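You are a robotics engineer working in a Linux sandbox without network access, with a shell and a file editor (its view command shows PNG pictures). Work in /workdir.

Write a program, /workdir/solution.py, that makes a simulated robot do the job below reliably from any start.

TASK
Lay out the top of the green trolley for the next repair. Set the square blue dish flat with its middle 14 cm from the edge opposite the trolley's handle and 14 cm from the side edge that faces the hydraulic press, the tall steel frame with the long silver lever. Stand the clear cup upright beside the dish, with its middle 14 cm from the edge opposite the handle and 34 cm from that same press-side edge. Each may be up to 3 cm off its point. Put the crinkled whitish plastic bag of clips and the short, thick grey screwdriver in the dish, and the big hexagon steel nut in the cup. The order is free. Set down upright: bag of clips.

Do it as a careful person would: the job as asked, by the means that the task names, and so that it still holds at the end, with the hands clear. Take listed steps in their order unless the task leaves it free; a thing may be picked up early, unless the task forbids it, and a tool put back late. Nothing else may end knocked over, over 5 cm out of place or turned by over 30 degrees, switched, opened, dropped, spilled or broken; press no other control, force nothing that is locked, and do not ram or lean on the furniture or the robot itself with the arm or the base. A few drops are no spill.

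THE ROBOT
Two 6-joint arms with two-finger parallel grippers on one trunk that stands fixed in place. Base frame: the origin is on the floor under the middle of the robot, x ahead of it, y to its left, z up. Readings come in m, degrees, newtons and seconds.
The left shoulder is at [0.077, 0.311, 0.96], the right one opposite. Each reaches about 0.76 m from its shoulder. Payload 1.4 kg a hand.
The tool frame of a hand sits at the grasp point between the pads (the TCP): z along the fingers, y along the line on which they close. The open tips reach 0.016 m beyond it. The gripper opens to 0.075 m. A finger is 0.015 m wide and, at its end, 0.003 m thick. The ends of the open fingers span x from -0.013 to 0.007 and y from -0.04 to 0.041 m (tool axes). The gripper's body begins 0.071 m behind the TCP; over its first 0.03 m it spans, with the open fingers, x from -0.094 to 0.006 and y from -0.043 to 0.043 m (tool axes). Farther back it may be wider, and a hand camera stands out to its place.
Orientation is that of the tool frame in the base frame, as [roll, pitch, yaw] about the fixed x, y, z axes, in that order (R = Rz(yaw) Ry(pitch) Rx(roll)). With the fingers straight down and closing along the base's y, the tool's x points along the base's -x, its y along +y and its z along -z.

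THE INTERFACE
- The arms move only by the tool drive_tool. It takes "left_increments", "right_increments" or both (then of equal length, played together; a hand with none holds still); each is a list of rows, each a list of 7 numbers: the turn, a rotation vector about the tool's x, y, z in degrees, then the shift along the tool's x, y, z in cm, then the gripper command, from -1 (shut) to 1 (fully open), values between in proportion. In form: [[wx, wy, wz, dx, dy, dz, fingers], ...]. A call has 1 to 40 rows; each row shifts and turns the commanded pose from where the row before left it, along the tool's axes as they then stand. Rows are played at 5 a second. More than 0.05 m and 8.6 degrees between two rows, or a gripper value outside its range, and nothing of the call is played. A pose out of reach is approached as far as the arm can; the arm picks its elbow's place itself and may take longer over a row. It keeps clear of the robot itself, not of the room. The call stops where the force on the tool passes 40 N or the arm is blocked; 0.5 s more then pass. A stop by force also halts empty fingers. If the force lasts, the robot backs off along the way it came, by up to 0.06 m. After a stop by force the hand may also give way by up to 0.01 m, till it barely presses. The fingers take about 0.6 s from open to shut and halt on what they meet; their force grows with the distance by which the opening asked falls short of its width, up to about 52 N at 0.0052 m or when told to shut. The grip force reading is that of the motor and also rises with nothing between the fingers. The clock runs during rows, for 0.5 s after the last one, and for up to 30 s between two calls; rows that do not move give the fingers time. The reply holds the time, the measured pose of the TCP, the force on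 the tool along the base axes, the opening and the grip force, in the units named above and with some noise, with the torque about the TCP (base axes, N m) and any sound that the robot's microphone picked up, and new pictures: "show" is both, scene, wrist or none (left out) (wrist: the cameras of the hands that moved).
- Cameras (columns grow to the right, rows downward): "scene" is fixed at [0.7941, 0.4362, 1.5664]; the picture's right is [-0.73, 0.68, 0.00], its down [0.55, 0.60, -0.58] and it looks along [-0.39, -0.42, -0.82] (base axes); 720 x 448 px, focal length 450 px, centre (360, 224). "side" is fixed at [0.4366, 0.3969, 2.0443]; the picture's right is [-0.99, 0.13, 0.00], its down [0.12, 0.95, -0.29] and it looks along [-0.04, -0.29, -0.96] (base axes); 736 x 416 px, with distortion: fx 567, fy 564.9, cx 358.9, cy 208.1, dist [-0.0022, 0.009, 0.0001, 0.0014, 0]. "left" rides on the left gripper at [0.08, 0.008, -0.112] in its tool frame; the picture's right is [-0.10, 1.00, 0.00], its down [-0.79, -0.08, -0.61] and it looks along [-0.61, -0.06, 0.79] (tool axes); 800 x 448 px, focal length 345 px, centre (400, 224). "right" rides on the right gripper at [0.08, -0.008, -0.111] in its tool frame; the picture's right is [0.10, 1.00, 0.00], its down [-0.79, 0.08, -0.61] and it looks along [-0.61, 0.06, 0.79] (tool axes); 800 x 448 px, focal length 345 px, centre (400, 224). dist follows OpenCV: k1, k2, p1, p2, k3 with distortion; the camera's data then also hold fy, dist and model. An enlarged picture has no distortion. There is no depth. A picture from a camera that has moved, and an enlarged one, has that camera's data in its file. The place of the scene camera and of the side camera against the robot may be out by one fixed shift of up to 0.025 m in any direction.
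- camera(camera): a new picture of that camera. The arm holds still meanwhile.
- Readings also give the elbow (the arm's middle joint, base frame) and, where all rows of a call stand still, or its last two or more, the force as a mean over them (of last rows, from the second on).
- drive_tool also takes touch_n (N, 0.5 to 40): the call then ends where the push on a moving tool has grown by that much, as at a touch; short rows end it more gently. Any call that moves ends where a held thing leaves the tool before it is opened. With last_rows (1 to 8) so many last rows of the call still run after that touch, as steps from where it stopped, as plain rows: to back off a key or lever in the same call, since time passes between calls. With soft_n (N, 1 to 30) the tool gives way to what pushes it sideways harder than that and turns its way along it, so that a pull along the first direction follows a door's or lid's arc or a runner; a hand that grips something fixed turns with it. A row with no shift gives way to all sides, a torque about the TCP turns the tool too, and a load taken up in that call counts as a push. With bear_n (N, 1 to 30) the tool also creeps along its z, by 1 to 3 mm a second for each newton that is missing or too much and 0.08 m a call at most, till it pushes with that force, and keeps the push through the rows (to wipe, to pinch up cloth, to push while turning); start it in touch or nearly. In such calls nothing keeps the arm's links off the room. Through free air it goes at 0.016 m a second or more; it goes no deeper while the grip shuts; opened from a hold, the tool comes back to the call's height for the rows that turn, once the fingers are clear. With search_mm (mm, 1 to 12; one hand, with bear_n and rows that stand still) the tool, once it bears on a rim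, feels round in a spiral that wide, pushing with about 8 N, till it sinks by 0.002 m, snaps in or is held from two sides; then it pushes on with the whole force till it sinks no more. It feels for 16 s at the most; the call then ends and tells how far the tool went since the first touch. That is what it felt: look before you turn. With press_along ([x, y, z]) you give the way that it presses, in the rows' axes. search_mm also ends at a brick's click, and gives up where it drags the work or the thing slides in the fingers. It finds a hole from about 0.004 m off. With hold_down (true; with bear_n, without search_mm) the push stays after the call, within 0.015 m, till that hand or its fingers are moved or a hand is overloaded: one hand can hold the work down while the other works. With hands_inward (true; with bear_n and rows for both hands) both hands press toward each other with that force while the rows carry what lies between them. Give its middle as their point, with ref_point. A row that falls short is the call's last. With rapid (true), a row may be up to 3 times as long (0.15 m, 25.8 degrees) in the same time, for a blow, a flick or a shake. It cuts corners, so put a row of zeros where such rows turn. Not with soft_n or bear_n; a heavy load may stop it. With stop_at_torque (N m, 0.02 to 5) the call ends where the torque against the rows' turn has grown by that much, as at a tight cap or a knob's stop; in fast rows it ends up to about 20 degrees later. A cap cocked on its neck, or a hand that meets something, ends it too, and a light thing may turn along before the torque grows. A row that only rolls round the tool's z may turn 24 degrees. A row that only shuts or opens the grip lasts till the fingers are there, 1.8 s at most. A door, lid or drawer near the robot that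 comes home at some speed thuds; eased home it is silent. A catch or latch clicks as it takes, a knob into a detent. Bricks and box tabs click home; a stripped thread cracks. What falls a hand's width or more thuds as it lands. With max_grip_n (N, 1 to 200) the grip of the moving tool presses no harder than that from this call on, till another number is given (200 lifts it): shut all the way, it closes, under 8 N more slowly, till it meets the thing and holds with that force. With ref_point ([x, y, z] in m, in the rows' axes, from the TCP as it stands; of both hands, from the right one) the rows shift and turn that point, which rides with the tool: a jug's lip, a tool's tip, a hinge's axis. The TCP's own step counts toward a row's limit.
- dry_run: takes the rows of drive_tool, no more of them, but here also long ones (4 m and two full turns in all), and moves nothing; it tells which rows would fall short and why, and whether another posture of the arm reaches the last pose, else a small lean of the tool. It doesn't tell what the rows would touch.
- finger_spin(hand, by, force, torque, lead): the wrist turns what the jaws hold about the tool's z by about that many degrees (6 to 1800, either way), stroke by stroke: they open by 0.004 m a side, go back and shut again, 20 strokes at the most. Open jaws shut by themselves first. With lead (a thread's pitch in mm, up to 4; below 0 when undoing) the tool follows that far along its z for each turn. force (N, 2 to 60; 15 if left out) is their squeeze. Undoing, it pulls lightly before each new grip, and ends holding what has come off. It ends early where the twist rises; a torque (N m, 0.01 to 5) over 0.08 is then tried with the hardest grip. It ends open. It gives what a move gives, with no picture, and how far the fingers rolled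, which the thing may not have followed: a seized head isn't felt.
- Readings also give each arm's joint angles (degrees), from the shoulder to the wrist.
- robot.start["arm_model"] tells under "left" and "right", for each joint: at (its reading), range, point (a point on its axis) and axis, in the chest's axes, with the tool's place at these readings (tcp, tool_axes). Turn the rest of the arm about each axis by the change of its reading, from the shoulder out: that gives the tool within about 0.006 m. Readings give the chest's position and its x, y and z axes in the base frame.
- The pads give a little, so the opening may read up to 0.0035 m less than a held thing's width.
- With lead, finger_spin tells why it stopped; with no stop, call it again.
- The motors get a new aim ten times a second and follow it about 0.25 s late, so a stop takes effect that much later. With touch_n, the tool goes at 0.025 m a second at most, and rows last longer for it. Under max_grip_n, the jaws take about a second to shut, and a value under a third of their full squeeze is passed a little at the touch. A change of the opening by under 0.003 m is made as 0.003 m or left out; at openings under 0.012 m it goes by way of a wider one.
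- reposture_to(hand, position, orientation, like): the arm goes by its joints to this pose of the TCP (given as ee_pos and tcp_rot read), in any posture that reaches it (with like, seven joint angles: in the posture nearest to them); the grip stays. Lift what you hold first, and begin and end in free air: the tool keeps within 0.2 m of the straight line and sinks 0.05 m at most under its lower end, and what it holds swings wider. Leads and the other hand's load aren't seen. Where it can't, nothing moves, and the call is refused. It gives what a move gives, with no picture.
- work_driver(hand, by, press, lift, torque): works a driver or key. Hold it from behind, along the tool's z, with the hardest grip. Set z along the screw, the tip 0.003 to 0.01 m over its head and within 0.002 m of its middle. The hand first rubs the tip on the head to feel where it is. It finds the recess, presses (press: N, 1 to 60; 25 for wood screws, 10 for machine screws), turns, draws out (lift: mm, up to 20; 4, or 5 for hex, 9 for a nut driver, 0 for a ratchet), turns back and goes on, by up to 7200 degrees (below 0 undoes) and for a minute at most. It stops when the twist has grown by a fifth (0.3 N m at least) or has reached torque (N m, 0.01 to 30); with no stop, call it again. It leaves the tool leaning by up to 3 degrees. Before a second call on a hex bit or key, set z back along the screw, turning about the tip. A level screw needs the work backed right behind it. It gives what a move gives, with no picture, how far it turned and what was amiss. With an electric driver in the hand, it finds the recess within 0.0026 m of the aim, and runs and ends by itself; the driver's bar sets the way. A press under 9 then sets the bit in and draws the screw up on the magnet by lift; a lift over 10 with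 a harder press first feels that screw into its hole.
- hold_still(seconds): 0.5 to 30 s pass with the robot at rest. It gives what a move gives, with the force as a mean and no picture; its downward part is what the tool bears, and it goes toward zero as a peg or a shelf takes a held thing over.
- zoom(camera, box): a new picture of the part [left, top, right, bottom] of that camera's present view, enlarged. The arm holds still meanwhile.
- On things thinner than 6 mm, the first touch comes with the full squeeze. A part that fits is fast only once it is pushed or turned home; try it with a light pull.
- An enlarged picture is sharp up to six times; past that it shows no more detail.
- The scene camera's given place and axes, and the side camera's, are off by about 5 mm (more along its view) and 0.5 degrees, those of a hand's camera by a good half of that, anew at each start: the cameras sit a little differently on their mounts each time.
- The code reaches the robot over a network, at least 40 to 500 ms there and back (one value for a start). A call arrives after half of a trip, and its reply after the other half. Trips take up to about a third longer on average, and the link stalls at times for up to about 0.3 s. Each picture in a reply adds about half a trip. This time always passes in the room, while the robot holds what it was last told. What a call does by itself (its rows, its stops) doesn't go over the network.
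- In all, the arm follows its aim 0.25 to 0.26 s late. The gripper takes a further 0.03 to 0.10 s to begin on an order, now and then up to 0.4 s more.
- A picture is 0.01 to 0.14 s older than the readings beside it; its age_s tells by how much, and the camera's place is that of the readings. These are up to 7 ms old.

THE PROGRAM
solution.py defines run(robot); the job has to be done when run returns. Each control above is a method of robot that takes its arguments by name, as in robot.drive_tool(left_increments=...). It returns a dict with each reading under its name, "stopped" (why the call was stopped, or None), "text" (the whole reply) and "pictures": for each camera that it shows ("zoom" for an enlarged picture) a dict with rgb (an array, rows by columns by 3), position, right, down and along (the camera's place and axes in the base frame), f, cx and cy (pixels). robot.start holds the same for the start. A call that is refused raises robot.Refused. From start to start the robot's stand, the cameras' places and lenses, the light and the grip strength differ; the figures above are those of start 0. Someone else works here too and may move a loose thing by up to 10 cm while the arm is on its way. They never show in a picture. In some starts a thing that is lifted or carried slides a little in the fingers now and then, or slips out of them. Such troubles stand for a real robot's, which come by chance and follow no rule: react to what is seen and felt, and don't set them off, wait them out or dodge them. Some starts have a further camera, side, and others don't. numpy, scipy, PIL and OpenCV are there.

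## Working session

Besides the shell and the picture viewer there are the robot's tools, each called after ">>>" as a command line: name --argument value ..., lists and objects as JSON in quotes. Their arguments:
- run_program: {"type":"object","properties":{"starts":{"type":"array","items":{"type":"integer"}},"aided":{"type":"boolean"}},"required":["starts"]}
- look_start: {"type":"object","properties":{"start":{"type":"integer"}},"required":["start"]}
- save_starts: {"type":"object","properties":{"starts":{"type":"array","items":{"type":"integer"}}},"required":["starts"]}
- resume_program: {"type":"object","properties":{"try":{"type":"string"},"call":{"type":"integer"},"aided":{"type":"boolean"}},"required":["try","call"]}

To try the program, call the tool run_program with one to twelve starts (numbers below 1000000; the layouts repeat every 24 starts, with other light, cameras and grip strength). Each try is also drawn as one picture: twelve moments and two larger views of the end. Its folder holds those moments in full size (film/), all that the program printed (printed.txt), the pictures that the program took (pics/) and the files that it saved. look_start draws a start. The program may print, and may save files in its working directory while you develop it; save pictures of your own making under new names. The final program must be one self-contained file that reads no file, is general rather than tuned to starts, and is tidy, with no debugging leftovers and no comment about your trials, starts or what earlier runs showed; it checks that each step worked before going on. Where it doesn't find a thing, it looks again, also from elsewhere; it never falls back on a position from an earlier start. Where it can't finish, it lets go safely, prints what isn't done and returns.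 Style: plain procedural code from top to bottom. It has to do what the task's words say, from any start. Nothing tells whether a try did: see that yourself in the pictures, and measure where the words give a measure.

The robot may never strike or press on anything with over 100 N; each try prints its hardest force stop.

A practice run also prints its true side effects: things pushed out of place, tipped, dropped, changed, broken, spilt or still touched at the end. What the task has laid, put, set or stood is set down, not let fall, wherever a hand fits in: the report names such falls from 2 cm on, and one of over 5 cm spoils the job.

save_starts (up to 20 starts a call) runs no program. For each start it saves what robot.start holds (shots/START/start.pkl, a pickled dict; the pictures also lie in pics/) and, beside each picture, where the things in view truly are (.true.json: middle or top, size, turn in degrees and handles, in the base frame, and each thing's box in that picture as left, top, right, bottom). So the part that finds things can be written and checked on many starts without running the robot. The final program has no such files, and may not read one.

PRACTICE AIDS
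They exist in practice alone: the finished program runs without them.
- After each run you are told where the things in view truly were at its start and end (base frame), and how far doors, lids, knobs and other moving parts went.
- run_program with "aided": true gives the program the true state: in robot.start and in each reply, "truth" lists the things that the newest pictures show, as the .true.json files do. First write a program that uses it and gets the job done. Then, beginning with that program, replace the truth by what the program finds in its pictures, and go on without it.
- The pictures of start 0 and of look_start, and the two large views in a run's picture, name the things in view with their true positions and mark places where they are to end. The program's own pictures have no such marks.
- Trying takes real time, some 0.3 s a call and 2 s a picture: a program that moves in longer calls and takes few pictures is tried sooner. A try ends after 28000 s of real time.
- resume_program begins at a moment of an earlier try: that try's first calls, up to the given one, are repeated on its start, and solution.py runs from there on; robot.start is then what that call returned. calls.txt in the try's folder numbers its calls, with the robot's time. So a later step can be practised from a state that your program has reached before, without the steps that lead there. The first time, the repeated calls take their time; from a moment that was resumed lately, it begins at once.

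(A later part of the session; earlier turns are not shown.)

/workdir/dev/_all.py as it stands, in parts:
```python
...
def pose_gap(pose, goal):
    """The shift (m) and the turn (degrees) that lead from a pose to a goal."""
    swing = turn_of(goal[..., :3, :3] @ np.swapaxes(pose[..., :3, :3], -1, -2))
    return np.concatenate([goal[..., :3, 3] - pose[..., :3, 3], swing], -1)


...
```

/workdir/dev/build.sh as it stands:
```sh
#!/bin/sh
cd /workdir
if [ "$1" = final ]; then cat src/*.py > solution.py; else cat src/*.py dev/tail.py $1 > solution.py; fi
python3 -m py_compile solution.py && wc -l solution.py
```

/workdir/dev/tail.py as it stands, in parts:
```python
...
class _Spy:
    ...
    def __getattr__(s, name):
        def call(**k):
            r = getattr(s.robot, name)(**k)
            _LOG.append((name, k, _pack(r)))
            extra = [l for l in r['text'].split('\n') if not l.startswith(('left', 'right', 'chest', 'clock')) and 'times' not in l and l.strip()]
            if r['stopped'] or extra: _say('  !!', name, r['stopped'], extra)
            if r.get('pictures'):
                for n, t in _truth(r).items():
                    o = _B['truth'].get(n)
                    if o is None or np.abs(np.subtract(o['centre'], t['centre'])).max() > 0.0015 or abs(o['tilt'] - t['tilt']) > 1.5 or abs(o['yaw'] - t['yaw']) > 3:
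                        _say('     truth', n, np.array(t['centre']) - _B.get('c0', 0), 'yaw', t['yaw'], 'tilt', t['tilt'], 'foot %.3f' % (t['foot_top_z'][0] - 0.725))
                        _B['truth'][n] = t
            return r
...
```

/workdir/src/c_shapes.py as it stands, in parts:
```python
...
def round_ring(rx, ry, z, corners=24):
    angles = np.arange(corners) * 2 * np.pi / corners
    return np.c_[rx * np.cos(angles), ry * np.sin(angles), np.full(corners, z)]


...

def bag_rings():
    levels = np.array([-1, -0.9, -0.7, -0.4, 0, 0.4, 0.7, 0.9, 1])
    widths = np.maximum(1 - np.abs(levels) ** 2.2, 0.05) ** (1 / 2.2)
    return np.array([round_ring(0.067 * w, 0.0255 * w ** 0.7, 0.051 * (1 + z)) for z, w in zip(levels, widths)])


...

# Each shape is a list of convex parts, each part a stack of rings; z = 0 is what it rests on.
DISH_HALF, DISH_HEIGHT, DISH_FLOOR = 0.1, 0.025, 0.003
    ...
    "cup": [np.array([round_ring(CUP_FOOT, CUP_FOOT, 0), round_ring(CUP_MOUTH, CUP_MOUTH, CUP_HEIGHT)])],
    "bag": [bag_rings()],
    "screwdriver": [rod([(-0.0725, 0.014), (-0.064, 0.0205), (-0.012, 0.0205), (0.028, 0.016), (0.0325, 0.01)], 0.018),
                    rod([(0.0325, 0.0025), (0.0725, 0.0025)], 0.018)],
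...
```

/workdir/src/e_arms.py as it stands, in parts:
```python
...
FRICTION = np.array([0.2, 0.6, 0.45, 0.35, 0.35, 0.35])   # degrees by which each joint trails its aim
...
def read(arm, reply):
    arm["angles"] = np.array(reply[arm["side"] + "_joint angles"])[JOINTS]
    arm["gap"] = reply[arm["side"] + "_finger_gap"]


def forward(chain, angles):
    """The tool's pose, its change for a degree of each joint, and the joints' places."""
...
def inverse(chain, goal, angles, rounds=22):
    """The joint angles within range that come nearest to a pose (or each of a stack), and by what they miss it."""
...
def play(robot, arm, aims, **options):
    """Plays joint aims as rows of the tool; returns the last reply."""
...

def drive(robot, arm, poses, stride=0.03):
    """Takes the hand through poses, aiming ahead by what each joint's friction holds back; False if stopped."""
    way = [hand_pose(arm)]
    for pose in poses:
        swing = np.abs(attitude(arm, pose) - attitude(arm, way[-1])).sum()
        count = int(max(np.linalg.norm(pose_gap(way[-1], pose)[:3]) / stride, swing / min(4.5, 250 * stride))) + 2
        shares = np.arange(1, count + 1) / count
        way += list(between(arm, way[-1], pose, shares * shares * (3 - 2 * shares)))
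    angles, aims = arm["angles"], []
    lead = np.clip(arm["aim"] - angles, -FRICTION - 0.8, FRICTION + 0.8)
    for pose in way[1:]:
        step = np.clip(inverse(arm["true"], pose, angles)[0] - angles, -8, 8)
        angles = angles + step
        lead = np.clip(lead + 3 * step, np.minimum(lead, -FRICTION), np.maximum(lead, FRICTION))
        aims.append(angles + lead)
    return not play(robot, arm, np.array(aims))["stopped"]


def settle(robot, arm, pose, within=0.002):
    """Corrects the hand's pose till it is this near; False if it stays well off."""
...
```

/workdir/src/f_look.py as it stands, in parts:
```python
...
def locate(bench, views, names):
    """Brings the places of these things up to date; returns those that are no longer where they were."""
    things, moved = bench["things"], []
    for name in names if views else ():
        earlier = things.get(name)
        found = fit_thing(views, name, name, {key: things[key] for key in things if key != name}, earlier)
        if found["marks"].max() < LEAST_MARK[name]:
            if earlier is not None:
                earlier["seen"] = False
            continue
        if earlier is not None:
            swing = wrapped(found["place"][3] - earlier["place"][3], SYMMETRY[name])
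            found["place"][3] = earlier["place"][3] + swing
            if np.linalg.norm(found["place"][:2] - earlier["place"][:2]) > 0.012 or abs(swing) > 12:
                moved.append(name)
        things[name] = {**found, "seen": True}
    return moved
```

```bash
cd /workdir && python3 - <<'E'
s=open('src/c_shapes.py').read()
a=s.index('def bag_rings'); b=s.index('# Each shape is a list')
s=s[:a]+s[b:]
s=s.replace('''    "bag": [bag_rings()],
''','''    "bag": [np.array([round_ring(*ring) for ring in (
        (0.061, 0.021, 0), (0.067, 0.0255, 0.02), (0.068, 0.0265, 0.045), (0.064, 0.025, 0.07),
        (0.052, 0.02, 0.088), (0.022, 0.012, 0.102), (0.02, 0.001, 0.103))])],
''')
open('src/c_shapes.py','w').write(s)
s=open('src/e_arms.py').read()
s=s.replace('''        angles = angles + step
        lead = np.clip(lead + 3 * step, np.minimum(lead, -FRICTION), np.maximum(lead, FRICTION))
        aims.append(angles + lead)
    return not play(robot, arm, np.array(aims))["stopped"]
''','''        angles = angles + step
        lead = np.clip(lead + 3 * step, np.minimum(lead, -FRICTION), np.maximum(lead, FRICTION))
        row = pose_gap(*forward(arm["told"], np.array([aims[-1], angles + lead]))[0])
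        pieces = 1 + int(max(np.linalg.norm(row[:3]) / 0.046, np.linalg.norm(row[3:]) / 8))
        aims += list(np.linspace(aims[-1], angles + lead, pieces + 1)[1:])
    return not play(robot, arm, np.array(aims[1:]))["stopped"]
''').replace('angles, aims = arm["angles"], []','angles, aims = arm["angles"], [arm["aim"]]').replace("stride=0.03","stride=0.026")
s=s.replace('''        step = np.clip(inverse(arm["true"], pose, angles)[0] - angles, -8, 8)
''','''        step = inverse(arm["true"], pose, angles)[0] - angles
''')
open('src/e_arms.py','w').write(s)
s=open('src/f_look.py').read()
s=s.replace('''> 0.012 or abs(swing) > 12:''','''> 0.012 or (abs(swing) > 12 and name != "nut"):''')
open('src/f_look.py','w').write(s)
E
dev/build.sh
```

```text
1230 solution.py
```

>>> run_program --starts '[0,2]' --aided true

```text
start 0: the program ran to its end; ended at 284 s after 188 calls; force stops 1, the hardest at 40 N; side effects: none; picture: runs/007_start0/film.png
truly, at the start (base frame, m): weight tray middle [0.6, 0.17, 0.737], turned 0.0 degrees; tool trolley top tray top [0.515, 0.035, 0.725], turned 0.0 degrees; bag of clips middle [0.449, -0.101, 0.778], turned 90.0 degrees; weight tray top [0.6, 0.17, 0.728], turned 0.0 degrees; mixing cup middle [0.55, -0.03, 0.775], turned 0.0 degrees; nut middle [0.34, -0.1, 0.738], turned 0.0 degrees; stubby screwdriver middle [0.432, -0.178, 0.743], turned 4.0 degrees; open carton middle [0.645, -0.175, 0.792], turned 2.0 degrees; worn brake pad middle [0.645, -0.179, 0.751], turned 2.0 degrees; hydraulic press pump lever middle [0.656, 0.352, 0.87], turned to -0.0 degrees (shut 0.0, open 20.0)
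truly, at the end (base frame, m): weight tray middle [0.41, 0.163, 0.737], turned 0.0 degrees; tool trolley top tray top [0.515, 0.035, 0.725], turned 0.0 degrees; bag of clips middle [0.418, 0.215, 0.782], turned 89.0 degrees; weight tray top [0.41, 0.163, 0.728], turned 0.0 degrees; mixing cup middle [0.417, -0.034, 0.775], turned 6.0 degrees; nut middle [0.423, -0.029, 0.742], turned 29.0 degrees; stubby screwdriver middle [0.408, 0.115, 0.747], turned 1.0 degrees; hydraulic press pump lever middle [0.656, 0.352, 0.87], turned to -0.0 degrees (shut 0.0, open 20.0)
truly, parts that move: hydraulic press pump lever turns from 0 (shut) to 20 (open) degrees: -0 at the start, -0 to -0 on the way, -0 at the end; hydraulic press release knob turns from 0 (shut) to 90 (open) degrees: 0 at the start, 0 to 0 on the way, 0 at the end
calls 189 real 665

start 2: the program ran to its end; ended at 417 s after 244 calls; force stops 0; side effects: none; picture: runs/007_start2/film.png
truly, at the start (base frame, m): weight tray middle [0.6, 0.12, 0.737], turned 0.0 degrees; tool trolley top tray top [0.515, -0.015, 0.725], turned 0.0 degrees; bag of clips middle [0.449, -0.151, 0.778], turned 90.0 degrees; weight tray top [0.6, 0.12, 0.728], turned 0.0 degrees; mixing cup middle [0.55, -0.08, 0.775], turned 0.0 degrees; nut middle [0.34, -0.15, 0.738], turned 0.0 degrees; stubby screwdriver middle [0.432, -0.228, 0.743], turned 4.0 degrees; hydraulic press pump lever middle [0.656, 0.302, 0.87], turned to -0.0 degrees (shut 0.0, open 20.0); open carton middle [0.645, -0.225, 0.792], turned 2.0 degrees
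truly, at the end (base frame, m): weight tray middle [0.406, 0.11, 0.737], turned 0.0 degrees; tool trolley top tray top [0.515, -0.015, 0.725], turned 0.0 degrees; bag of clips middle [0.416, 0.158, 0.782], turned 88.0 degrees; weight tray top [0.406, 0.11, 0.728], turned 0.0 degrees; mixing cup middle [0.55, -0.08, 0.775], turned 0.0 degrees; nut middle [0.34, -0.15, 0.738], turned 0.0 degrees; stubby screwdriver middle [0.402, 0.059, 0.747], turned 0.0 degrees; hydraulic press pump lever middle [0.656, 0.302, 0.87], turned to -0.0 degrees (shut 0.0, open 20.0)
truly, parts that move: hydraulic press pump lever turns from 0 (shut) to 20 (open) degrees: -0 at the start, -0 to -0 on the way, -0 at the end; hydraulic press release knob turns from 0 (shut) to 90 (open) degrees: 0 at the start, 0 to 0 on the way, 0 at the end
calls 245 real 867
```

```bash
cd /workdir && cut -c1-210 runs/007_start0/trace.txt | grep -v "hand view" | sed -n '18,140p'
```

```text
[27] drive l t45 [-0.202  0.127  0.036] [-90. -10.   0.] err [-3.3  1.1 -0.7] [0.2 0.5 0. ] F [2.7, -1.4, -5.1] gap 0.0028 
[28] drive l t46 [-0.202  0.127  0.036] [-90. -10.   0.] err [-2.7  2.  -0.7] [0.2 0.5 0. ] F [0.0, -0.7, -4.8] gap 0.0028 
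[29] drive l t47 [-0.202  0.127  0.036] [-90. -10.   0.] err [-0.6 -0.5  0.5] [-0.   0.2 -0.1] F [-0.1, 1.3, -3.5] gap 0.0028 
[30] drive l t49 [-0.202  0.127  0.017] [-90. -10.   0.] err [-1.7  3.1  4. ] [0.5 0.2 0.2] F [-1.6, -0.2, 8.5] gap 0.0028 
[31] drive l t50 [-0.202  0.127  0.011] [-90. -10.   0.] err [-2.4  1.9  9.1] [0.5 0.7 0. ] F [-5.8, 4.2, 17.1] gap 0.0028 
[32]   !! drive_tool stopped in row 1 (left hand): the force on the tool passed its limit at 40 N (the readings are from after the stop); the commanded pose is now the measured one ['stops so far: 1, the hardes
[32] fingers 0.02 {} -> 0.0196 0.1 [-0.204  0.128  0.019]
[33]   !! drive_tool None ['stops so far: 1, the hardest at 40 N']
[33] drive l t53 [-0.204  0.128  0.054] [-90. -10.  -1.] err [ 1.7 -0.4 -1.3] [-0.2 -0.4  0. ] F [-0.2, -1.2, -4.6] gap 0.0199 
[34]   !! drive_tool None ['stops so far: 1, the hardest at 40 N']
[34] drive l t55 [-0.204  0.128  0.2  ] [-90. -10.  -1.] err [-2.6  1.6 -0.4] [-0.2 -0.3 -0.1] F [-0.1, -0.1, -2.5] gap 0.0199 
[35]   !! drive_tool None ['stops so far: 1, the hardest at 40 N']
[35] drive l t61 [-0.258  0.332  0.29 ] [0. 0. 0.] err [-3.9  0.5 -3.7] [-0.6  1.   0.4] F [-2.4, -1.1, -1.5] gap 0.0745 
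[36]   !! drive_tool None ['stops so far: 1, the hardest at 40 N']
[36]      truth dish [-0.105  0.128  0.012] yaw 0.0 tilt 0 foot 0.000
[38] locate 3 dis[0,0]65/35/61 car[2,1]17/36/41 cup[-1,0]52/92/113 nut[0,1]126/125/124 bag[0,1]45/70/31 scr[0,-1]6/68/42 
[38] PLAN bag [-0.066 -0.135  0.     2.015] left pick [-0.07  -0.135  0.065] [  2. -30.] put [-0.109  0.178  0.068] [  0. -30.] via [-0.169  0.012  0.111]
[39]   !! drive_tool None ['stops so far: 1, the hardest at 40 N']
[39] drive l t70 [-0.07  -0.135  0.19 ] [  2. -30.  -0.] err [-1.6 -1.9  2. ] [-0.7 -0.7 -0.1] F [-3.6, 4.9, -1.5] gap 0.0745 
[40]   !! drive_tool None ['stops so far: 1, the hardest at 40 N']
[42] locate 3 dis[0,0]5/36/61 car[1,0]47/27/41 cup[-1,0]116/95/115 nut[2,2]0/82/121 bag[1,2]31/43/32 scr[2,-1]15/0/32 
[43]   !! drive_tool None ['stops so far: 1, the hardest at 40 N']
[43] drive l t74 [-0.069 -0.134  0.138] [  2. -30.   0.] err [-0.8  1.4 -5.3] [0.6 0.3 0.2] F [2.8, -3.0, -0.1] gap 0.0745 
[44]   !! drive_tool None ['stops so far: 1, the hardest at 40 N']
[46] locate 3 dis[-1,0]7/36/61 car[1,0]47/27/42 cup[0,0]51/100/117 nut[2,3]0/41/121 bag[1,2]40/37/29 scr[4,1]31/0/26 
[47]   !! drive_tool None ['stops so far: 1, the hardest at 40 N']
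[47] drive l t78 [-0.069 -0.134  0.13 ] [  3. -30.  -0.] err [-1.6  1.1 -4.6] [0.3 0.6 0.1] F [1.1, -1.4, -0.4] gap 0.0745 
[48]   !! drive_tool None ['stops so far: 1, the hardest at 40 N']
[48] drive l t79 [-0.069 -0.134  0.13 ] [  3. -30.  -0.] err [ 0.3 -0.3 -1.6] [ 0.1 -0.3  0.1] F [-1.6, 2.0, -1.3] gap 0.0745 
[49]   !! drive_tool None ['stops so far: 1, the hardest at 40 N']
[49] drive l t82 [-0.069 -0.134  0.065] [  3. -30.  -0.] err [-0.8  2.5 -4.3] [0.7 0.2 0.2] F [-4.3, 4.9, 2.2] gap 0.0745 
[50]   !! drive_tool None ['stops so far: 1, the hardest at 40 N']
[50] locate 1 bag[-1,2]37 
[51]   !! drive_tool None ['stops so far: 1, the hardest at 40 N']
[51] drive l t84 [-0.071 -0.134  0.065] [  3. -30.   0.] err [-2.1 -0.5 -4.9] [0.  0.4 0.3] F [-3.3, 3.5, -0.1] gap 0.0745 
[52]   !! drive_tool None ['stops so far: 1, the hardest at 40 N']
[52] drive l t85 [-0.071 -0.134  0.065] [  3. -30.   0.] err [-1.3  1.  -4.8] [ 0.3  0.3 -0.1] F [-1.7, 2.0, -1.8] gap 0.0745 
[53]   !! drive_tool None ['stops so far: 1, the hardest at 40 N']
[53] drive l t86 [-0.071 -0.134  0.065] [  3. -30.   0.] err [-0.2  1.  -1.3] [0.1 0.2 0.2] F [-1.8, 2.3, -2.8] gap 0.0745 
[54]   !! drive_tool None ['stops so far: 1, the hardest at 40 N']
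[54] fingers 0 {'max_grip_n': 14} -> 0.0479 13.6 [-0.069 -0.133  0.069]
[55]   !! drive_tool None ['stops so far: 1, the hardest at 40 N']
[55] drive l t91 [-0.068 -0.134  0.114] [  3. -30.  -0.] err [-1.6  1.5 -7.1] [0.4 0.6 0.4] F [-1.7, 0.7, -2.7] gap 0.0479 
[56]   !! drive_tool None ['stops so far: 1, the hardest at 40 N']
[56] drive l t96 [-0.107  0.179  0.117] [  1. -30.  -0.] err [-2.2  1.2  0.7] [ 0.5 -0.2 -0.4] F [4.7, -1.8, -1.5] gap 0.0473 
[57]   !! drive_tool None ['stops so far: 1, the hardest at 40 N']
[57]      truth bag [-0.106  0.179  0.103] yaw 88.0 tilt 3 foot 0.050
[59] locate 3 dis[2,0]37/37/48 car[1,0]15/31/41 cup[0,-1]53/104/129 nut[0,1]0/124/125 scr[0,-1]0/68/66 
[60]   !! drive_tool None ['stops so far: 1, the hardest at 40 N']
[60] drive l t100 [-0.107  0.179  0.084] [  1. -30.  -0.] err [-4.8  1.3 -5. ] [ 0.1  0.7 -0.1] F [-0.5, -1.2, 3.3] gap 0.0473 
[61]   !! drive_tool None ['stops so far: 1, the hardest at 40 N']
[61] drive l t101 [-0.107  0.179  0.084] [  1. -30.  -0.] err [-4.6  1.8 -3.8] [0.4 0.8 0.4] F [-0.3, 0.9, -3.2] gap 0.0473 
[62]   !! drive_tool None ['stops so far: 1, the hardest at 40 N']
[62] drive l t102 [-0.107  0.179  0.084] [  1. -30.  -0.] err [-0.3  0.  -0.6] [-0.1 -0.  -0.1] F [-1.1, -0.6, -2.3] gap 0.0473 
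[63]   !! drive_tool None ['stops so far: 1, the hardest at 40 N']
[63] drive l t104 [-0.107  0.179  0.065] [  1. -30.  -0.] err [ 6.6 -2.4  7. ] [-0.5 -2.   0. ] F [-2.2, 1.0, 6.9] gap 0.0473 
[64]   !! drive_tool None ['stops so far: 1, the hardest at 40 N']
[64] fingers 0.075 {} -> 0.0749 0.0 [-0.109  0.18   0.063]
[65]   !! drive_tool None ['stops so far: 1, the hardest at 40 N']
[65] drive l t107 [-0.109  0.18   0.098] [  1. -31.  -0.] err [-3.6  0.9 -3. ] [ 0.3  0.4 -0. ] F [3.0, 0.0, -3.1] gap 0.0749 
[66]   !! drive_tool None ['stops so far: 1, the hardest at 40 N']
[66] drive l t109 [-0.109  0.18   0.2  ] [  1. -31.  -0.] err [-1.5  1.4 -1.2] [0.1 0.2 0.1] F [-0.2, -0.3, -3.7] gap 0.0749 
[67]   !! drive_tool None ['stops so far: 1, the hardest at 40 N']
[67] drive l t112 [-0.258  0.332  0.29 ] [0. 0. 0.] err [-3.1 -0.5  1. ] [0.1 0.6 0.2] F [-1.1, -2.2, -3.0] gap 0.0749 
[68]   !! drive_tool None ['stops so far: 1, the hardest at 40 N']
[68]      truth bag [-0.097  0.18   0.057] yaw 89.0 tilt 0 foot 0.004
[70] locate 3 dis[0,0]66/34/61 car[2,1]19/34/40 cup[-1,0]51/95/126 nut[0,1]126/124/125 bag[0,1]40/79/75 scr[0,-1]31/68/65 
[70] PLAN screwdriver [-0.083 -0.214  0.     3.968] right pick [-0.103 -0.216  0.023] [  4. -20.] put [-0.125  0.084  0.026] [  0. -20.] via [-0.154 -0.069  0.069]
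[71]   !! drive_tool None ['stops so far: 1, the hardest at 40 N']
[71] drive r t118 [-0.103 -0.216  0.19 ] [  4. -20.   0.] err [-1.1 -1.1 -3. ] [-0.3  0.3 -0.3] F [-3.0, -2.5, -1.0] gap 0.0749 
[72]   !! drive_tool None ['stops so far: 1, the hardest at 40 N']
[74] locate 3 dis[0,1]29/36/61 car[1,3]42/41/31 cup[0,0]50/101/128 nut[0,1]0/125/124 bag[0,1]3/79/76 scr[1,0]40/65/62 
[75]   !! drive_tool None ['stops so far: 1, the hardest at 40 N']
[75] drive r t124 [-0.103 -0.215  0.074] [  4. -20.   0.] err [-2.8 -1.7 -2.8] [-0.4  0.3 -0.5] F [-1.8, -1.8, 3.8] gap 0.0581 
[76]   !! drive_tool None ['stops so far: 1, the hardest at 40 N']
[78] locate 3 dis[-1,1]17/35/62 car[1,0]43/30/41 cup[0,-1]9/105/129 nut[0,0]64/125/125 bag[0,1]0/79/76 scr[1,0]62/31/50 
[79]   !! drive_tool None ['stops so far: 1, the hardest at 40 N']
[79] drive r t127 [-0.103 -0.215  0.066] [  4. -20.   0.] err [-3.1 -0.9 -3.3] [-0.3  0.4 -0.2] F [-2.7, -1.1, 2.5] gap 0.0581 
[80]   !! drive_tool None ['stops so far: 1, the hardest at 40 N']
[80] drive r t128 [-0.103 -0.215  0.066] [  4. -20.   0.] err [-2.7 -1.9 -2.2] [-0.1  0.6  0. ] F [-4.7, -1.3, -0.2] gap 0.0581 
[81]   !! drive_tool None ['stops so far: 1, the hardest at 40 N']
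[81] drive r t129 [-0.103 -0.215  0.066] [  4. -20.   0.] err [2.7 1.  0.7] [ 0.  -0.7 -0.2] F [0.0, 0.9, -1.4] gap 0.0581 
[82]   !! drive_tool None ['stops so far: 1, the hardest at 40 N']
[82] drive r t130 [-0.103 -0.215  0.066] [  4. -20.   0.] err [ 1.5 -0.4  0.1] [ 0.  -0.3 -0.2] F [2.6, 1.6, -1.0] gap 0.0581 
[83]   !! drive_tool None ['stops so far: 1, the hardest at 40 N']
[83] drive r t133 [-0.103 -0.215  0.023] [  4. -20.   0.] err [-2.8  0.1 -3.2] [-0.   0.3  0.3] F [-0.3, 0.6, 1.4] gap 0.0581 
[84]   !! drive_tool None ['stops so far: 1, the hardest at 40 N']
[84] locate 1 scr[1,0]63 
[85]   !! drive_tool None ['stops so far: 1, the hardest at 40 N']
[85] drive r t135 [-0.103 -0.214  0.023] [  3. -20.   0.] err [-1.5 -1.9 -0.7] [-0.2  0.3 -0.1] F [-3.1, 0.3, -0.4] gap 0.0581 
[86]   !! drive_tool None ['stops so far: 1, the hardest at 40 N']
[86] drive r t136 [-0.103 -0.214  0.023] [  3. -20.   0.] err [1.1 0.5 0.1] [-0.1 -0.2 -0.2] F [-4.3, -3.2, 1.4] gap 0.0581 
[87]   !! drive_tool None ['stops so far: 1, the hardest at 40 N']
[87] fingers 0 {'max_grip_n': 25} -> 0.0413 25.5 [-0.101 -0.213  0.024]
[88]   !! drive_tool None ['stops so far: 1, the hardest at 40 N']
[88] drive r t140 [-0.101 -0.214  0.069] [  4. -20.  -0.] err [-3.6 -2.4 -5. ] [-0.4  0.9 -0.5] F [1.8, 1.0, -2.6] gap 0.0413 
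[89]   !! drive_tool None ['stops so far: 1, the hardest at 40 N']
[89] drive r t144 [-0.123  0.085  0.072] [ -0. -20.  -0.] err [ 0.2 -1.5 -4.6] [-0.4  0.3 -0.3] F [-5.5, -9.3, -0.3] gap 0.0409 
[90]   !! drive_tool None ['stops so far: 1, the hardest at 40 N']
[90]      truth screwdriver [-0.095  0.075  0.057] yaw 0.0 tilt 7 foot 0.036
[92] locate 3 dis[0,0]8/27/52 car[1,0]24/30/43 cup[0,0]35/100/127 nut[0,0]0/0/125 bag[3,2]27/71/74 
[93]   !! drive_tool None ['stops so far: 1, the hardest at 40 N']
[93] drive r t148 [-0.123  0.085  0.039] [ -0. -20.  -0.] err [-3.1 -2.9 -7.1] [-0.9  0.6 -0.5] F [3.4, 4.5, -1.8] gap 0.0409 
[94]   !! drive_tool None ['stops so far: 1, the hardest at 40 N']
[94] drive r t149 [-0.123  0.085  0.039] [ -0. -20.  -0.] err [-0.5 -1.9 -6.8] [-0.   0.4 -0.1] F [1.8, 1.8, -1.9] gap 0.0409 
[95]   !! drive_tool None ['stops so far: 1, the hardest at 40 N']
[95] drive r t150 [-0.123  0.085  0.039] [ -0. -20.  -0.] err [-0.6 -1.3  0.1] [-0.5  0.1 -0. ] F [1.2, 1.7, -1.7] gap 0.0409 
[96]   !! drive_tool None ['stops so far: 1, the hardest at 40 N']
[96] drive r t152 [-0.123  0.085  0.02 ] [ -0. -20.  -0.] err [-2.  -2.5  7.9] [-0.6  0.3  0.4] F [-2.1, -2.8, 4.3] gap 0.0409 
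[97]   !! drive_tool None ['stops so far: 1, the hardest at 40 N']
[97] fingers 0.054 {} -> 0.0539 0.1 [-0.124  0.085  0.02 ]
[98]   !! drive_tool None ['stops so far: 1, the hardest at 40 N']
[98] drive r t155 [-0.124  0.085  0.055] [  0. -21.  -0.] err [-1.7 -2.4 -8.6] [-0.7  0.9  0.1] F [-1.3, -0.4, -3.1] gap 0.0539 
[99]   !! drive_tool None ['stops so far: 1, the hardest at 40 N']
[99] drive r t158 [-0.124  0.085  0.2  ] [  0. -21.  -0.] err [-4.4 -2.7 -8.6] [ 0.5 -0.4  0.1] F [-0.4, 0.5, -1.1] gap 0.0539 
[100]   !! drive_tool None ['stops so far: 1, the hardest at 40 N']
[100] drive r t163 [-0.258 -0.428  0.29 ] [0. 0. 0.] err [-2.7 -0.3 -1.7] [-0.2  0.9  0.4] F [-2.2, 2.4, -2.9] gap 0.0749 
[101]   !! drive_tool None ['stops so far: 1, the hardest at 40 N']
[101]      truth screwdriver [-0.107  0.08   0.022] yaw 1.0 tilt 0 foot 0.004
[103] locate 3 dis[0,1]39/37/61 car[1,2]0/43/36 cup[0,-1]38/108/127 nut[0,0]126/124/125 bag[0,2]8/79/76 scr[-1,-1]24/76/75 
[103] PLAN cup [ 0.035 -0.066  0.     0.   ] right pick [ 0.022 -0.028  0.095] [ 15. -20.] put [-0.119 -0.036  0.095] [ 15. -20.] via [-0.049 -0.032  0.107]
[104]   !! drive_tool None ['stops so far: 1, the hardest at 40 N']
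[104] drive r t172 [ 0.022 -0.028  0.19 ] [ 15. -20.   0.] err [ -8.7  -8.7 -14.8] [ 0.4 -1.2 -0.6] F [6.7, 3.8, 0.0] gap 0.0749 
```

```bash
cd /workdir && cut -c1-210 runs/007_start2/trace.txt | grep  "PLAN\|!!\|truth\|fingers\|MOVED\|None" | head -50; cut -c1-200 runs/007_start2/trace.txt | tail -24
```

```text
[6] PLAN dish [ 0.085  0.135  0.    -0.118] left pick [-0.012  0.137  0.024] [-90. -10.] put [-0.202  0.127  0.024] [-90. -10.] via [-0.107  0.132  0.036]
[23] fingers 0 {'max_grip_n': 40} -> 0.0029 35.5 [-0.013  0.137  0.024]
[25]   !! drive_tool stopped in row 8 (left hand): the held thing left the tool; the commanded pose is now the measured one ['stopped in row 8 (left hand): the held thing left the tool; the commanded pose is no
[26]      truth dish [0.018 0.134 0.012] yaw 0.0 tilt 0 foot 0.000
[33] fingers 0.02 {} -> 0.02 0.1 [-0.2    0.128  0.016]
[39] locate 3 dis[0,0]41/65/72 car[0,5]13/47/35 cup[0,0]78/112/126 nut[0,3]63/126/70 bag[0,2]41/66/48 scr[0,0]0/76/74 MOVED ['dish']
[39] PLAN dish [0.018 0.134 0.    0.202] right pick [-0.079  0.131  0.024] [ 90. -20.] put [-0.202  0.123  0.024] [ 90. -20.] via [-0.141  0.127  0.036]
[53] locate 1 dis[-1,15]16 MOVED ['dish']
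[59] locate 3 dis[0,1]44/65/70 car[0,1]8/27/42 cup[0,0]29/111/129 nut[-1,1]125/128/66 bag[0,2]44/65/49 scr[0,0]42/72/74 MOVED ['dish']
[59] PLAN dish [0.018 0.135 0.    0.259] right pick [-0.079  0.132  0.024] [ 90. -20.] put [-0.202  0.123  0.024] [ 90. -20.] via [-0.141  0.127  0.036]
[73] locate 1 dis[-1,33]15 MOVED ['dish']
[79] locate 3 dis[0,1]42/66/71 car[0,1]7/27/42 cup[0,0]31/112/129 nut[-1,1]124/128/66 bag[0,2]45/65/48 scr[0,0]45/70/75 MOVED ['dish']
[79] PLAN dish [0.018 0.135 0.    0.2  ] right pick [-0.079  0.132  0.024] [ 90. -20.] put [-0.202  0.123  0.024] [ 90. -20.] via [-0.141  0.127  0.036]
[92] locate 1 dis[-5,40]18 MOVED ['dish']
[98] locate 3 dis[0,1]40/66/71 car[1,4]0/45/35 cup[0,0]33/111/129 nut[-1,1]125/128/66 bag[0,2]46/65/48 scr[0,0]47/70/75 MOVED ['dish']
[98] PLAN dish [0.018 0.135 0.    0.254] right pick [-0.079  0.132  0.024] [ 90. -20.] put [-0.202  0.123  0.024] [ 90. -20.] via [-0.141  0.127  0.036]
[112] locate 1 dis[-1,15]16 MOVED ['dish']
[118] locate 3 dis[0,1]44/66/71 car[0,5]3/46/34 cup[0,0]31/113/129 nut[0,1]125/128/65 bag[0,2]45/65/49 scr[0,0]46/71/74 MOVED ['dish']
[118] PLAN dish [0.018 0.135 0.    0.169] right pick [-0.079  0.132  0.024] [ 90. -20.] put [-0.202  0.123  0.024] [ 90. -20.] via [-0.141  0.127  0.036]
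[137] fingers 0 {'max_grip_n': 40} -> 0.0029 35.2 [-0.082  0.138  0.025]
[140]      truth dish [-0.108  0.105  0.015] yaw 0.0 tilt 1 foot 0.000
[140]   hand view r None [0. 0. 0.] [0. 0. 0.] 5
[148] fingers 0.02 {} -> 0.0198 0.0 [-0.206  0.118  0.026]
[152]      truth dish [-0.107  0.111  0.012] yaw 1.0 tilt 0 foot 0.000
[154] PLAN dish [-0.107  0.111  0.     0.77 ] left pick [-0.111  0.208  0.024] [  1. -20.] put [-0.108  0.223  0.024] [  0. -20.] via [-0.11   0.215  0.036]
[167] fingers 0 {'max_grip_n': 40} -> 0.0029 39.2 [-0.104  0.209  0.025]
[170]      truth dish [-0.116  0.13   0.017] yaw 0.0 tilt 2 foot 0.000
[178] fingers 0.02 {} -> 0.0198 0.0 [-0.109  0.223  0.025]
[182]      truth dish [-0.109  0.125  0.012] yaw 0.0 tilt 0 foot 0.000
[184] PLAN bag [-0.066 -0.134  0.     1.973] left pick [-0.071 -0.134  0.064] [  2. -40.] put [-0.115  0.174  0.067] [  0. -40.] via [-0.172  0.009  0.111]
[200] fingers 0 {'max_grip_n': 14} -> 0.0481 13.0 [-0.073 -0.135  0.062]
[203]      truth bag [-0.111  0.171  0.102] yaw 88.0 tilt 2 foot 0.048
[208] fingers 0.075 {} -> 0.0749 0.1 [-0.109  0.171  0.065]
[212]      truth bag [-0.099  0.173  0.057] yaw 88.0 tilt 0 foot 0.004
[214] PLAN screwdriver [-0.083 -0.213  0.     4.032] right pick [-0.103 -0.215  0.023] [  4. -20.] put [-0.13   0.075  0.026] [ -0. -20.] via [-0.157 -0.074  0.069]
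[229] fingers 0 {'max_grip_n': 25} -> 0.0412 22.6 [-0.101 -0.214  0.022]
[232]      truth screwdriver [-0.11   0.067  0.063] yaw 0.0 tilt 2 foot 0.044
[238] fingers 0.054 {} -> 0.0542 0.1 [-0.131  0.073  0.025]
[242]      truth screwdriver [-0.113  0.074  0.022] yaw 0.0 tilt 0 foot 0.004
[222] locate 3 dis[-1,0]18/55/58 car[0,1]44/27/40 cup[0,0]14/113/135 nut[1,1]64/127/128 bag[1,1]0/82/63 scr[1,1]65/51/60 
[223] drive r t381 [-0.103 -0.214  0.066] [  4. -20.   0.] err [-1.8 -1.  -1.8] [-0.1  0.3 -0. ] F [-0.2, 0.5, 2.2] gap 0.0574 
[224] drive r t382 [-0.103 -0.214  0.066] [  4. -20.   0.] err [3.1 0.7 1.6] [ 0.1 -0.3  0.1] F [-0.4, -0.3, -0.4] gap 0.0574 
[225] drive r t383 [-0.103 -0.214  0.066] [  4. -20.   0.] err [-0.5 -0.1 -0.7] [ 0.  -0.   0.1] F [2.7, 0.5, -0.2] gap 0.0574 
[226] drive r t386 [-0.103 -0.214  0.023] [  4. -20.   0.] err [-0.2 -0.9  1.6] [-0.3 -0.2 -0. ] F [0.9, -0.4, 1.4] gap 0.0574 
[227]   hand view r (109, 0.92) [-0.3  0.1  0.4] [0.1 0.1 0.1] 5
[227] locate 1 scr[1,0]70 
[228] drive r t388 [-0.103 -0.214  0.023] [  3. -20.   0.] err [ 1.2  0.5 -0.3] [-0.1 -0.1  0.1] F [-3.2, -1.4, 1.4] gap 0.0574 
[229] fingers 0 {'max_grip_n': 25} -> 0.0412 22.6 [-0.101 -0.214  0.022]
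[230] drive r t392 [-0.102 -0.214  0.067] [  4. -20.   0.] err [-0.8 -0.1  1.2] [-0.1  0.3 -0. ] F [1.2, 1.6, -3.7] gap 0.0412 
[231] drive r t397 [-0.129  0.075  0.07 ] [ -0. -20.   0.] err [-0.4 -2.8  0.9] [-0.3  0.2  0.3] F [-3.1, -5.4, 0.3] gap 0.0412 
[232]      truth screwdriver [-0.11   0.067  0.063] yaw 0.0 tilt 2 foot 0.044
[232]   hand view r (122, 0.97) [ 1.5 -5.7 -4.4] [-1.2  0.3 -0.1] 5
[234] locate 3 dis[-1,-1]13/33/50 car[1,1]27/29/38 cup[0,0]17/100/133 nut[1,0]0/0/128 bag[2,1]27/77/63 
[235] drive r t401 [-0.129  0.075  0.037] [ -0. -20.   0.] err [-4.3 -3.9 -3.4] [-0.7  0.5 -0.1] F [0.4, -0.8, 1.3] gap 0.0412 
[236] drive r t402 [-0.129  0.075  0.037] [ -0. -20.   0.] err [ 0.7 -0.3 -2.2] [ 0.   0.3 -0. ] F [2.4, 4.7, -0.9] gap 0.0412 
[237] drive r t404 [-0.129  0.075  0.018] [ -0. -20.   0.] err [-2.1 -2.   6.4] [-0.1  0.1  0.1] F [-0.9, -2.4, 2.9] gap 0.0412 
[238] fingers 0.054 {} -> 0.0542 0.1 [-0.131  0.073  0.025]
[239] drive r t408 [-0.131  0.073  0.06 ] [ -0. -20.   0.] err [-0.1 -2.8 -1.1] [-0.6  0.2 -0.2] F [4.6, 5.0, -3.6] gap 0.0542 
[240] drive r t410 [-0.131  0.073  0.2  ] [ -0. -20.   0.] err [-0.5 -0.2  3.7] [0.1 0.  0. ] F [-4.1, -4.7, -1.3] gap 0.0542 
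[241] drive r t415 [-0.246 -0.398  0.29 ] [0. 0. 0.] err [ 0.5 -1.1  1. ] [-0.1  0.   0.2] F [-2.4, 2.0, -1.4] gap 0.0751 
[242]      truth screwdriver [-0.113  0.074  0.022] yaw 0.0 tilt 0 foot 0.004
[242]   hand view r (193, 0.91) [0.8 6.8 3. ] [ 1.3 -1.2 -0.1] 5
[244] locate 3 dis[-1,1]39/56/57 car[0,5]5/48/35 cup[0,0]38/113/132 nut[1,1]126/129/127 bag[0,1]14/81/64 scr[1,-1]38/81/62 
```

```bash
cd /workdir && sed -i "s/'times' not in l and l.strip()/'times' not in l and 'stops so far' not in l and 'stopped in' not in l and l.strip()/" dev/tail.py; cut -c1-190 runs/007_start0/trace.txt | grep -v "None \['stops so far" | awk -F'[][]' '$2>=104' | grep -v "^\[1[0-4][0-9]\]   hand view" | cut -c1-170 | head -110
```

```text
[104] drive r t172 [ 0.022 -0.028  0.19 ] [ 15. -20.   0.] err [ -8.7  -8.7 -14.8] [ 0.4 -1.2 -0.6] F [6.7, 3.8, 0.0] gap 0.0749 
[107] locate 3 dis[0,1]13/36/62 car[0,0]34/4/40 cup[-1,0]128/2/105 nut[-3,1]0/118/94 bag[0,1]6/79/76 scr[-1,-1]7/75/76 
[108] drive r t176 [ 0.021 -0.027  0.135] [ 15. -20.   0.] err [-1.2 -2.6 -0.1] [ 1.1 -1.9 -0.2] F [3.5, 0.8, -0.4] gap 0.035 
[111] locate 3 dis[0,1]7/36/62 car[0,3]16/23/34 cup[-1,0]117/5/56 nut[0,0]0/125/126 bag[0,2]4/79/77 scr[-1,-1]3/76/78 
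[112] drive r t180 [ 0.021 -0.026  0.127] [ 15. -20.   0.] err [1.8 0.5 2.3] [ 1.6 -2.6 -0. ] F [-2.7, -0.6, 1.5] gap 0.0259 
[113] drive r t181 [ 0.021 -0.026  0.127] [ 15. -20.   0.] err [ -5.1  -3.1 -12. ] [ 0.4 -0.3 -0.1] F [-4.5, -2.1, -1.3] gap 0.0259 
[114] drive r t183 [ 0.021 -0.026  0.127] [ 15. -20.   0.] err [-2.8 -1.6 -8.8] [ 0.5 -1.2  0. ] F [6.4, 3.0, -2.2] gap 0.0259 
[115] drive r t184 [ 0.021 -0.026  0.127] [ 15. -20.   0.] err [-1.5 -2.8 -2.7] [ 0.9 -1.5 -0.1] F [-3.0, -0.7, -1.1] gap 0.0259 
[116] drive r t186 [ 0.021 -0.026  0.095] [ 15. -20.   0.] err [ 3.1  1.6 -1.3] [ 0.7 -1.2  0.2] F [3.7, 3.1, -1.5] gap 0.0259 
[117] locate 1 cup[-1,0]99 
[118] drive r t188 [ 0.021 -0.026  0.095] [ 15. -20.   0.] err [-1.6 -1.8  2.3] [ 0.2 -0.1 -0.4] F [-1.9, -1.9, 2.9] gap 0.0259 
[119] drive r t189 [ 0.021 -0.026  0.095] [ 15. -20.   0.] err [ -4.6  -3.1 -17.3] [-0.8  1.  -0. ] F [4.1, 2.6, -1.5] gap 0.0259 
[120] drive r t190 [ 0.021 -0.026  0.095] [ 15. -20.   0.] err [-1.7 -0.7  3. ] [ 0.3 -0.3  0.2] F [0.9, -0.9, -1.0] gap 0.0259 
[121] drive r t192 [ 0.021 -0.026  0.095] [ 15. -20.   0.] err [3.5 1.6 1.5] [ 0.7 -1.5 -0.3] F [-1.7, -1.8, 1.0] gap 0.0259 
[122] fingers 0 {'max_grip_n': 14} -> 0.0049 17.4 [ 0.025 -0.024  0.093]
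[123] drive r t196 [ 0.026 -0.026  0.105] [ 15. -22.   0.] err [-1.9 -2.7  1.8] [-0.   0.1 -0.2] F [2.5, 2.0, -1.8] gap 0.0049 
[124] drive r t198 [-0.114 -0.034  0.105] [ 15. -22.   0.] err [-2.7 -2.8 -8.4] [-1.   0.6 -0.2] F [5.3, 4.6, -1.0] gap 0.0049 
[125]      truth cup [-0.092 -0.081  0.057] yaw 4.0 tilt 1 foot 0.006
[127] locate 3 dis[0,1]35/36/61 car[1,0]36/27/40 nut?[0,0]0/125/126 bag[0,2]21/78/77 scr[-1,0]42/73/70 
[128] drive r t201 [-0.114 -0.034  0.105] [ 15. -22.   0.] err [-0.7 -0.8 -2.5] [-0.4  0.2 -0.5] F [0.7, -0.4, -3.3] gap 0.0049 
[129] drive r t203 [-0.114 -0.034  0.086] [ 15. -22.   0.] err [1.1 0.9 5.7] [ 0.5 -0.  -0.2] F [-1.3, -0.5, 6.8] gap 0.0049 
[130] fingers 0.024 {} -> 0.0241 0.1 [-0.115 -0.035  0.084]
[131] drive r t206 [-0.115 -0.035  0.119] [ 15. -21.   0.] err [-1.  -1.  -6.1] [-0.6  0.6  0.1] F [0.0, 0.2, -2.1] gap 0.0241 
[132] drive r t208 [-0.115 -0.035  0.2  ] [ 15. -21.   0.] err [-0.   0.2  1.1] [ 0.1 -0.   0.2] F [-0.6, -1.0, -3.8] gap 0.0241 
[133] drive r t212 [-0.258 -0.428  0.29 ] [0. 0. 0.] err [-2.   0.6 -1.3] [-0.4  0.8 -0.3] F [-1.6, 2.9, -2.5] gap 0.0745 
[134]      truth cup [-0.101 -0.069  0.05 ] yaw 4.0 tilt 0 foot 0.000
[136] locate 3 dis[0,1]25/37/61 car[1,2]0/41/36 cup[-1,0]122/95/115 nut[-1,0]125/124/11 bag[0,1]7/79/76 scr[-1,-1]18/76/75 
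[136] PLAN nut [ -0.176  -0.135   0.    -27.009] right pick [-0.178 -0.137  0.033] [ 33. -20.] put [-0.103 -0.072  0.083] [ 60. -20.] via [-0.141 -0.104  0.178]
[137] drive r t218 [-0.178 -0.137  0.19 ] [ 33. -20.   0.] err [ 0.6 -0.1 -2.6] [-0.3 -0.1 -0.6] F [-2.5, -2.2, -0.8] gap 0.0745 
[140] locate 3 dis[0,1]40/37/62 car[1,0]41/28/40 cup[-1,-1]121/99/115 nut[-1,1]116/113/8 bag[0,2]19/78/77 scr[-1,-1]22/76/76 
[141] drive r t223 [-0.178 -0.135  0.062] [ 40. -20.   0.] err [-2.2  0.1 -3.6] [-0.6  0.4  0.1] F [-1.0, -1.7, 2.3] gap 0.0508 
[144] locate 3 dis[0,1]22/37/60 car[1,1]51/32/40 cup[0,-1]16/97/118 nut[-1,-2]128/0/10 bag[0,1]4/79/75 scr[-1,-1]0/76/77 
[145] drive r t228 [-0.179 -0.138  0.054] [ 20. -20.   0.] err [-3.6 -3.1 -5. ] [-0.9  0.3 -0.5] F [0.0, -2.5, 1.0] gap 0.0508 
[146] drive r t229 [-0.179 -0.138  0.054] [ 20. -20.   0.] err [-1.3 -2.3 -1.8] [-0.7  0.3 -0.3] F [0.1, -0.7, -2.8] gap 0.0508 
[147] drive r t230 [-0.179 -0.138  0.054] [ 20. -20.   0.] err [ 0.4  0.1 -1. ] [0.1 0.1 0.1] F [0.9, 0.9, -1.6] gap 0.0508 
[148] drive r t232 [-0.179 -0.138  0.033] [ 20. -20.   0.] err [-2.7 -1.  -3.8] [-0.2  0.4  0. ] F [-0.4, -0.5, 1.5] gap 0.0508 
[149] locate 1 nut[-1,0]129 
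[150] drive r t234 [-0.178 -0.136  0.033] [ 28. -20.  -0.] err [-0.6 -0.5 -0.4] [-0.1  0.1 -0.4] F [-2.2, -1.2, -2.8] gap 0.0508 
[151] fingers 0 {'max_grip_n': 30} -> 0.0322 30.5 [-0.179 -0.136  0.032]
[152] drive r t240 [-0.179 -0.137  0.152] [ 33. -20.  -0.] err [-2.6 -3.  -5.1] [-0.9  0.8 -0.5] F [0.0, 0.4, -3.6] gap 0.0322 
[153] drive r t243 [-0.103 -0.072  0.202] [ 60. -20.  -0.] err [-0.  -2.2 -5.4] [-0.5  0.6  0.1] F [-5.7, -3.9, -1.5] gap 0.0322 
[154]      truth nut [-0.101 -0.072  0.178] yaw 32.0 tilt 2 foot 0.164
[154]   hand view r (186, 0.97) [-0.4 -0.5 -2.2] [-1.4 -0.5 -0.1] 5
[156] locate 3 dis[-2,1]36/37/60 car[0,3]6/39/35 cup[-1,0]118/38/125 bag[0,2]18/78/78 scr[-1,0]37/76/75 
[157] drive r t248 [-0.104 -0.072  0.137] [ 60. -20.  -0.] err [-3.5 -2.  -6.4] [-0.7  0.7  0. ] F [-0.5, 0.1, 0.7] gap 0.0322 
[158] drive r t248 [-0.104 -0.072  0.137] [ 60. -20.  -0.] err [-4.6 -2.  -5.4] [-0.4  1.2  0. ] F [-2.0, 0.6, -2.0] gap 0.0322 
[159] drive r t250 [-0.104 -0.072  0.137] [ 60. -20.  -0.] err [ 2.6 -0.3 -0.2] [-0.2 -0.4 -0.1] F [0.0, 0.8, -2.7] gap 0.0322 
[160] drive r t251 [-0.104 -0.072  0.137] [ 60. -20.  -0.] err [-1.8 -0.3 -2. ] [-0.2  0.3 -0.2] F [0.0, -0.5, -1.1] gap 0.0322 
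[161] drive r t252 [-0.104 -0.072  0.097] [ 60. -20.  -0.] err [-3.5 -1.8 -6.5] [-0.7  0.9 -0.2] F [-2.1, 0.0, 0.6] gap 0.0322 
[162] drive r t253 [-0.104 -0.072  0.094] [ 60. -20.  -0.] err [-0.8 -1.7 -3.6] [-0.3  0.2  0. ] F [0.5, 1.5, -1.5] gap 0.0322 
[163] drive r t254 [-0.104 -0.072  0.094] [ 60. -20.  -0.] err [-3.6 -1.4 -3.9] [-0.5  0.7  0.2] F [-1.2, -1.0, -2.4] gap 0.0322 
[164] drive r t255 [-0.104 -0.072  0.094] [ 60. -20.  -0.] err [ 1.1  0.8 -0.2] [ 0.1 -0.1 -0.2] F [-0.3, -0.4, -2.4] gap 0.0322 
[165] drive r t257 [-0.104 -0.072  0.082] [ 60. -20.  -0.] err [-3.7 -2.4 -6.5] [-0.5  0.8 -0. ] F [-1.3, -0.7, 0.7] gap 0.0322 
[166]      truth nut [-0.104 -0.072  0.061] yaw 32.0 tilt 1 foot 0.047
[166]   hand view r (164, 0.98) [ 0.4 -1.8  2.5] [0.1 0.1 0.3] 5
[167] drive r t259 [-0.104 -0.072  0.079] [ 60. -20.  -0.] err [-1.3 -2.2 -5.3] [-0.5  0.6 -0.2] F [-4.3, -3.4, -0.3] gap 0.0322 
[168]      truth cup [-0.102 -0.071  0.05 ] yaw 6.0 tilt 0 foot 0.000
[168]      truth nut [-0.101 -0.071  0.056] yaw 32.0 tilt 1 foot 0.042
[168]   hand view r (161, 0.98) [ 0.7 -1.5 -0.7] [-0.1  0.1 -0.3] 5
[169] drive r t261 [-0.104 -0.072  0.076] [ 60. -20.  -0.] err [-0.1  0.5 -1.6] [-0.3  0.1 -0.1] F [2.3, 1.4, -0.9] gap 0.0322 
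[170]      truth nut [-0.1   -0.068  0.057] yaw 32.0 tilt 0 foot 0.043
[170]   hand view r (154, 0.98) [ 0.3 -0.5 -0.2] [ 0.  0. -0.] 5
[171] drive r t263 [-0.104 -0.072  0.073] [ 60. -20.  -0.] err [-1.9 -1.3 -2.2] [-0.2  0.2  0. ] F [3.1, 2.4, -0.9] gap 0.0322 
[172]      truth nut [-0.102 -0.069  0.054] yaw 32.0 tilt 0 foot 0.040
[172]   hand view r (154, 0.99) [0.3 0.  0.2] [ 0.  -0.1  0. ] 5
[173] drive r t265 [-0.104 -0.072  0.07 ] [ 60. -20.  -0.] err [ 0.5 -0.6  1.2] [ 0.1 -0.3 -0.1] F [-0.1, -0.6, -0.1] gap 0.0322 
[174]      truth nut [-0.1   -0.067  0.054] yaw 32.0 tilt 0 foot 0.040
[174]   hand view r (152, 0.99) [-0.5  0.6  0.3] [-0.   0.   0.1] 5
[175] drive r t267 [-0.104 -0.072  0.067] [ 60. -20.  -0.] err [1.4 1.8 1.2] [ 0.2 -0.1 -0. ] F [-2.5, -1.9, 2.4] gap 0.0322 
[176]      truth nut [-0.099 -0.066  0.051] yaw 32.0 tilt 0 foot 0.038
[176]   hand view r (151, 0.98) [ 0.4 -0.1  0.6] [-0.1 -0.1  0.1] 5
[177] drive r t269 [-0.104 -0.072  0.064] [ 60. -20.  -0.] err [2.4 0.9 4.1] [ 0.4 -0.2 -0.1] F [1.2, 1.5, 6.9] gap 0.0322 
[178]   hand view r (150, 0.97) [-0.5  1.   0.6] [ 0.1 -0.   0.1] 5
[179] drive r t272 [-0.104 -0.072  0.061] [ 60. -20.  -0.] err [2.2 2.5 7.5] [ 0.6 -0.7  0.1] F [3.8, 3.1, 7.9] gap 0.0322 
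[180]   hand view r (148, 0.96) [-0.  -0.3  0.2] [ 0.2  0.2 -0.1] 5
[181] drive r t274 [-0.104 -0.072  0.072] [ 60. -20.  -0.] err [ 0.1 -0.1 -1.7] [-0.1 -0.2 -0. ] F [-3.8, -3.3, 2.2] gap 0.0322 
[182] fingers 0.035 {} -> 0.0353 0.0 [-0.1   -0.071  0.075]
[183] drive r t277 [-0.1   -0.071  0.11 ] [ 60. -21.  -1.] err [-2.6 -3.1 -6. ] [-1.   0.8  0. ] F [0.5, -1.3, -3.0] gap 0.0353 
[184] drive r t278 [-0.1   -0.071  0.2  ] [ 60. -21.  -1.] err [-1.  -0.6  1.2] [-0.  -0.4  0.2] F [0.4, -0.6, -3.4] gap 0.0353 
[185] drive r t283 [-0.258 -0.428  0.29 ] [0. 0. 0.] err [-4.2  1.  -0.7] [-0.3  1.  -0.2] F [-2.1, 1.3, -2.5] gap 0.0749 
[186]      truth cup [-0.098 -0.069  0.05 ] yaw 6.0 tilt 0 foot 0.000
[186]      truth nut [-0.092 -0.064  0.017] yaw 29.0 tilt 0 foot 0.004
[186]   hand view r (209, 0.92) [ 1.4  9.8 -7.8] [ 0.8 -1.3 -0.3] 5
[188] locate 3 dis[1,1]27/38/59 car[1,2]0/42/35 cup[0,0]121/99/125 nut?[-10,-6]129 bag[0,1]8/79/76 scr[-1,-1]20/77/76 
```

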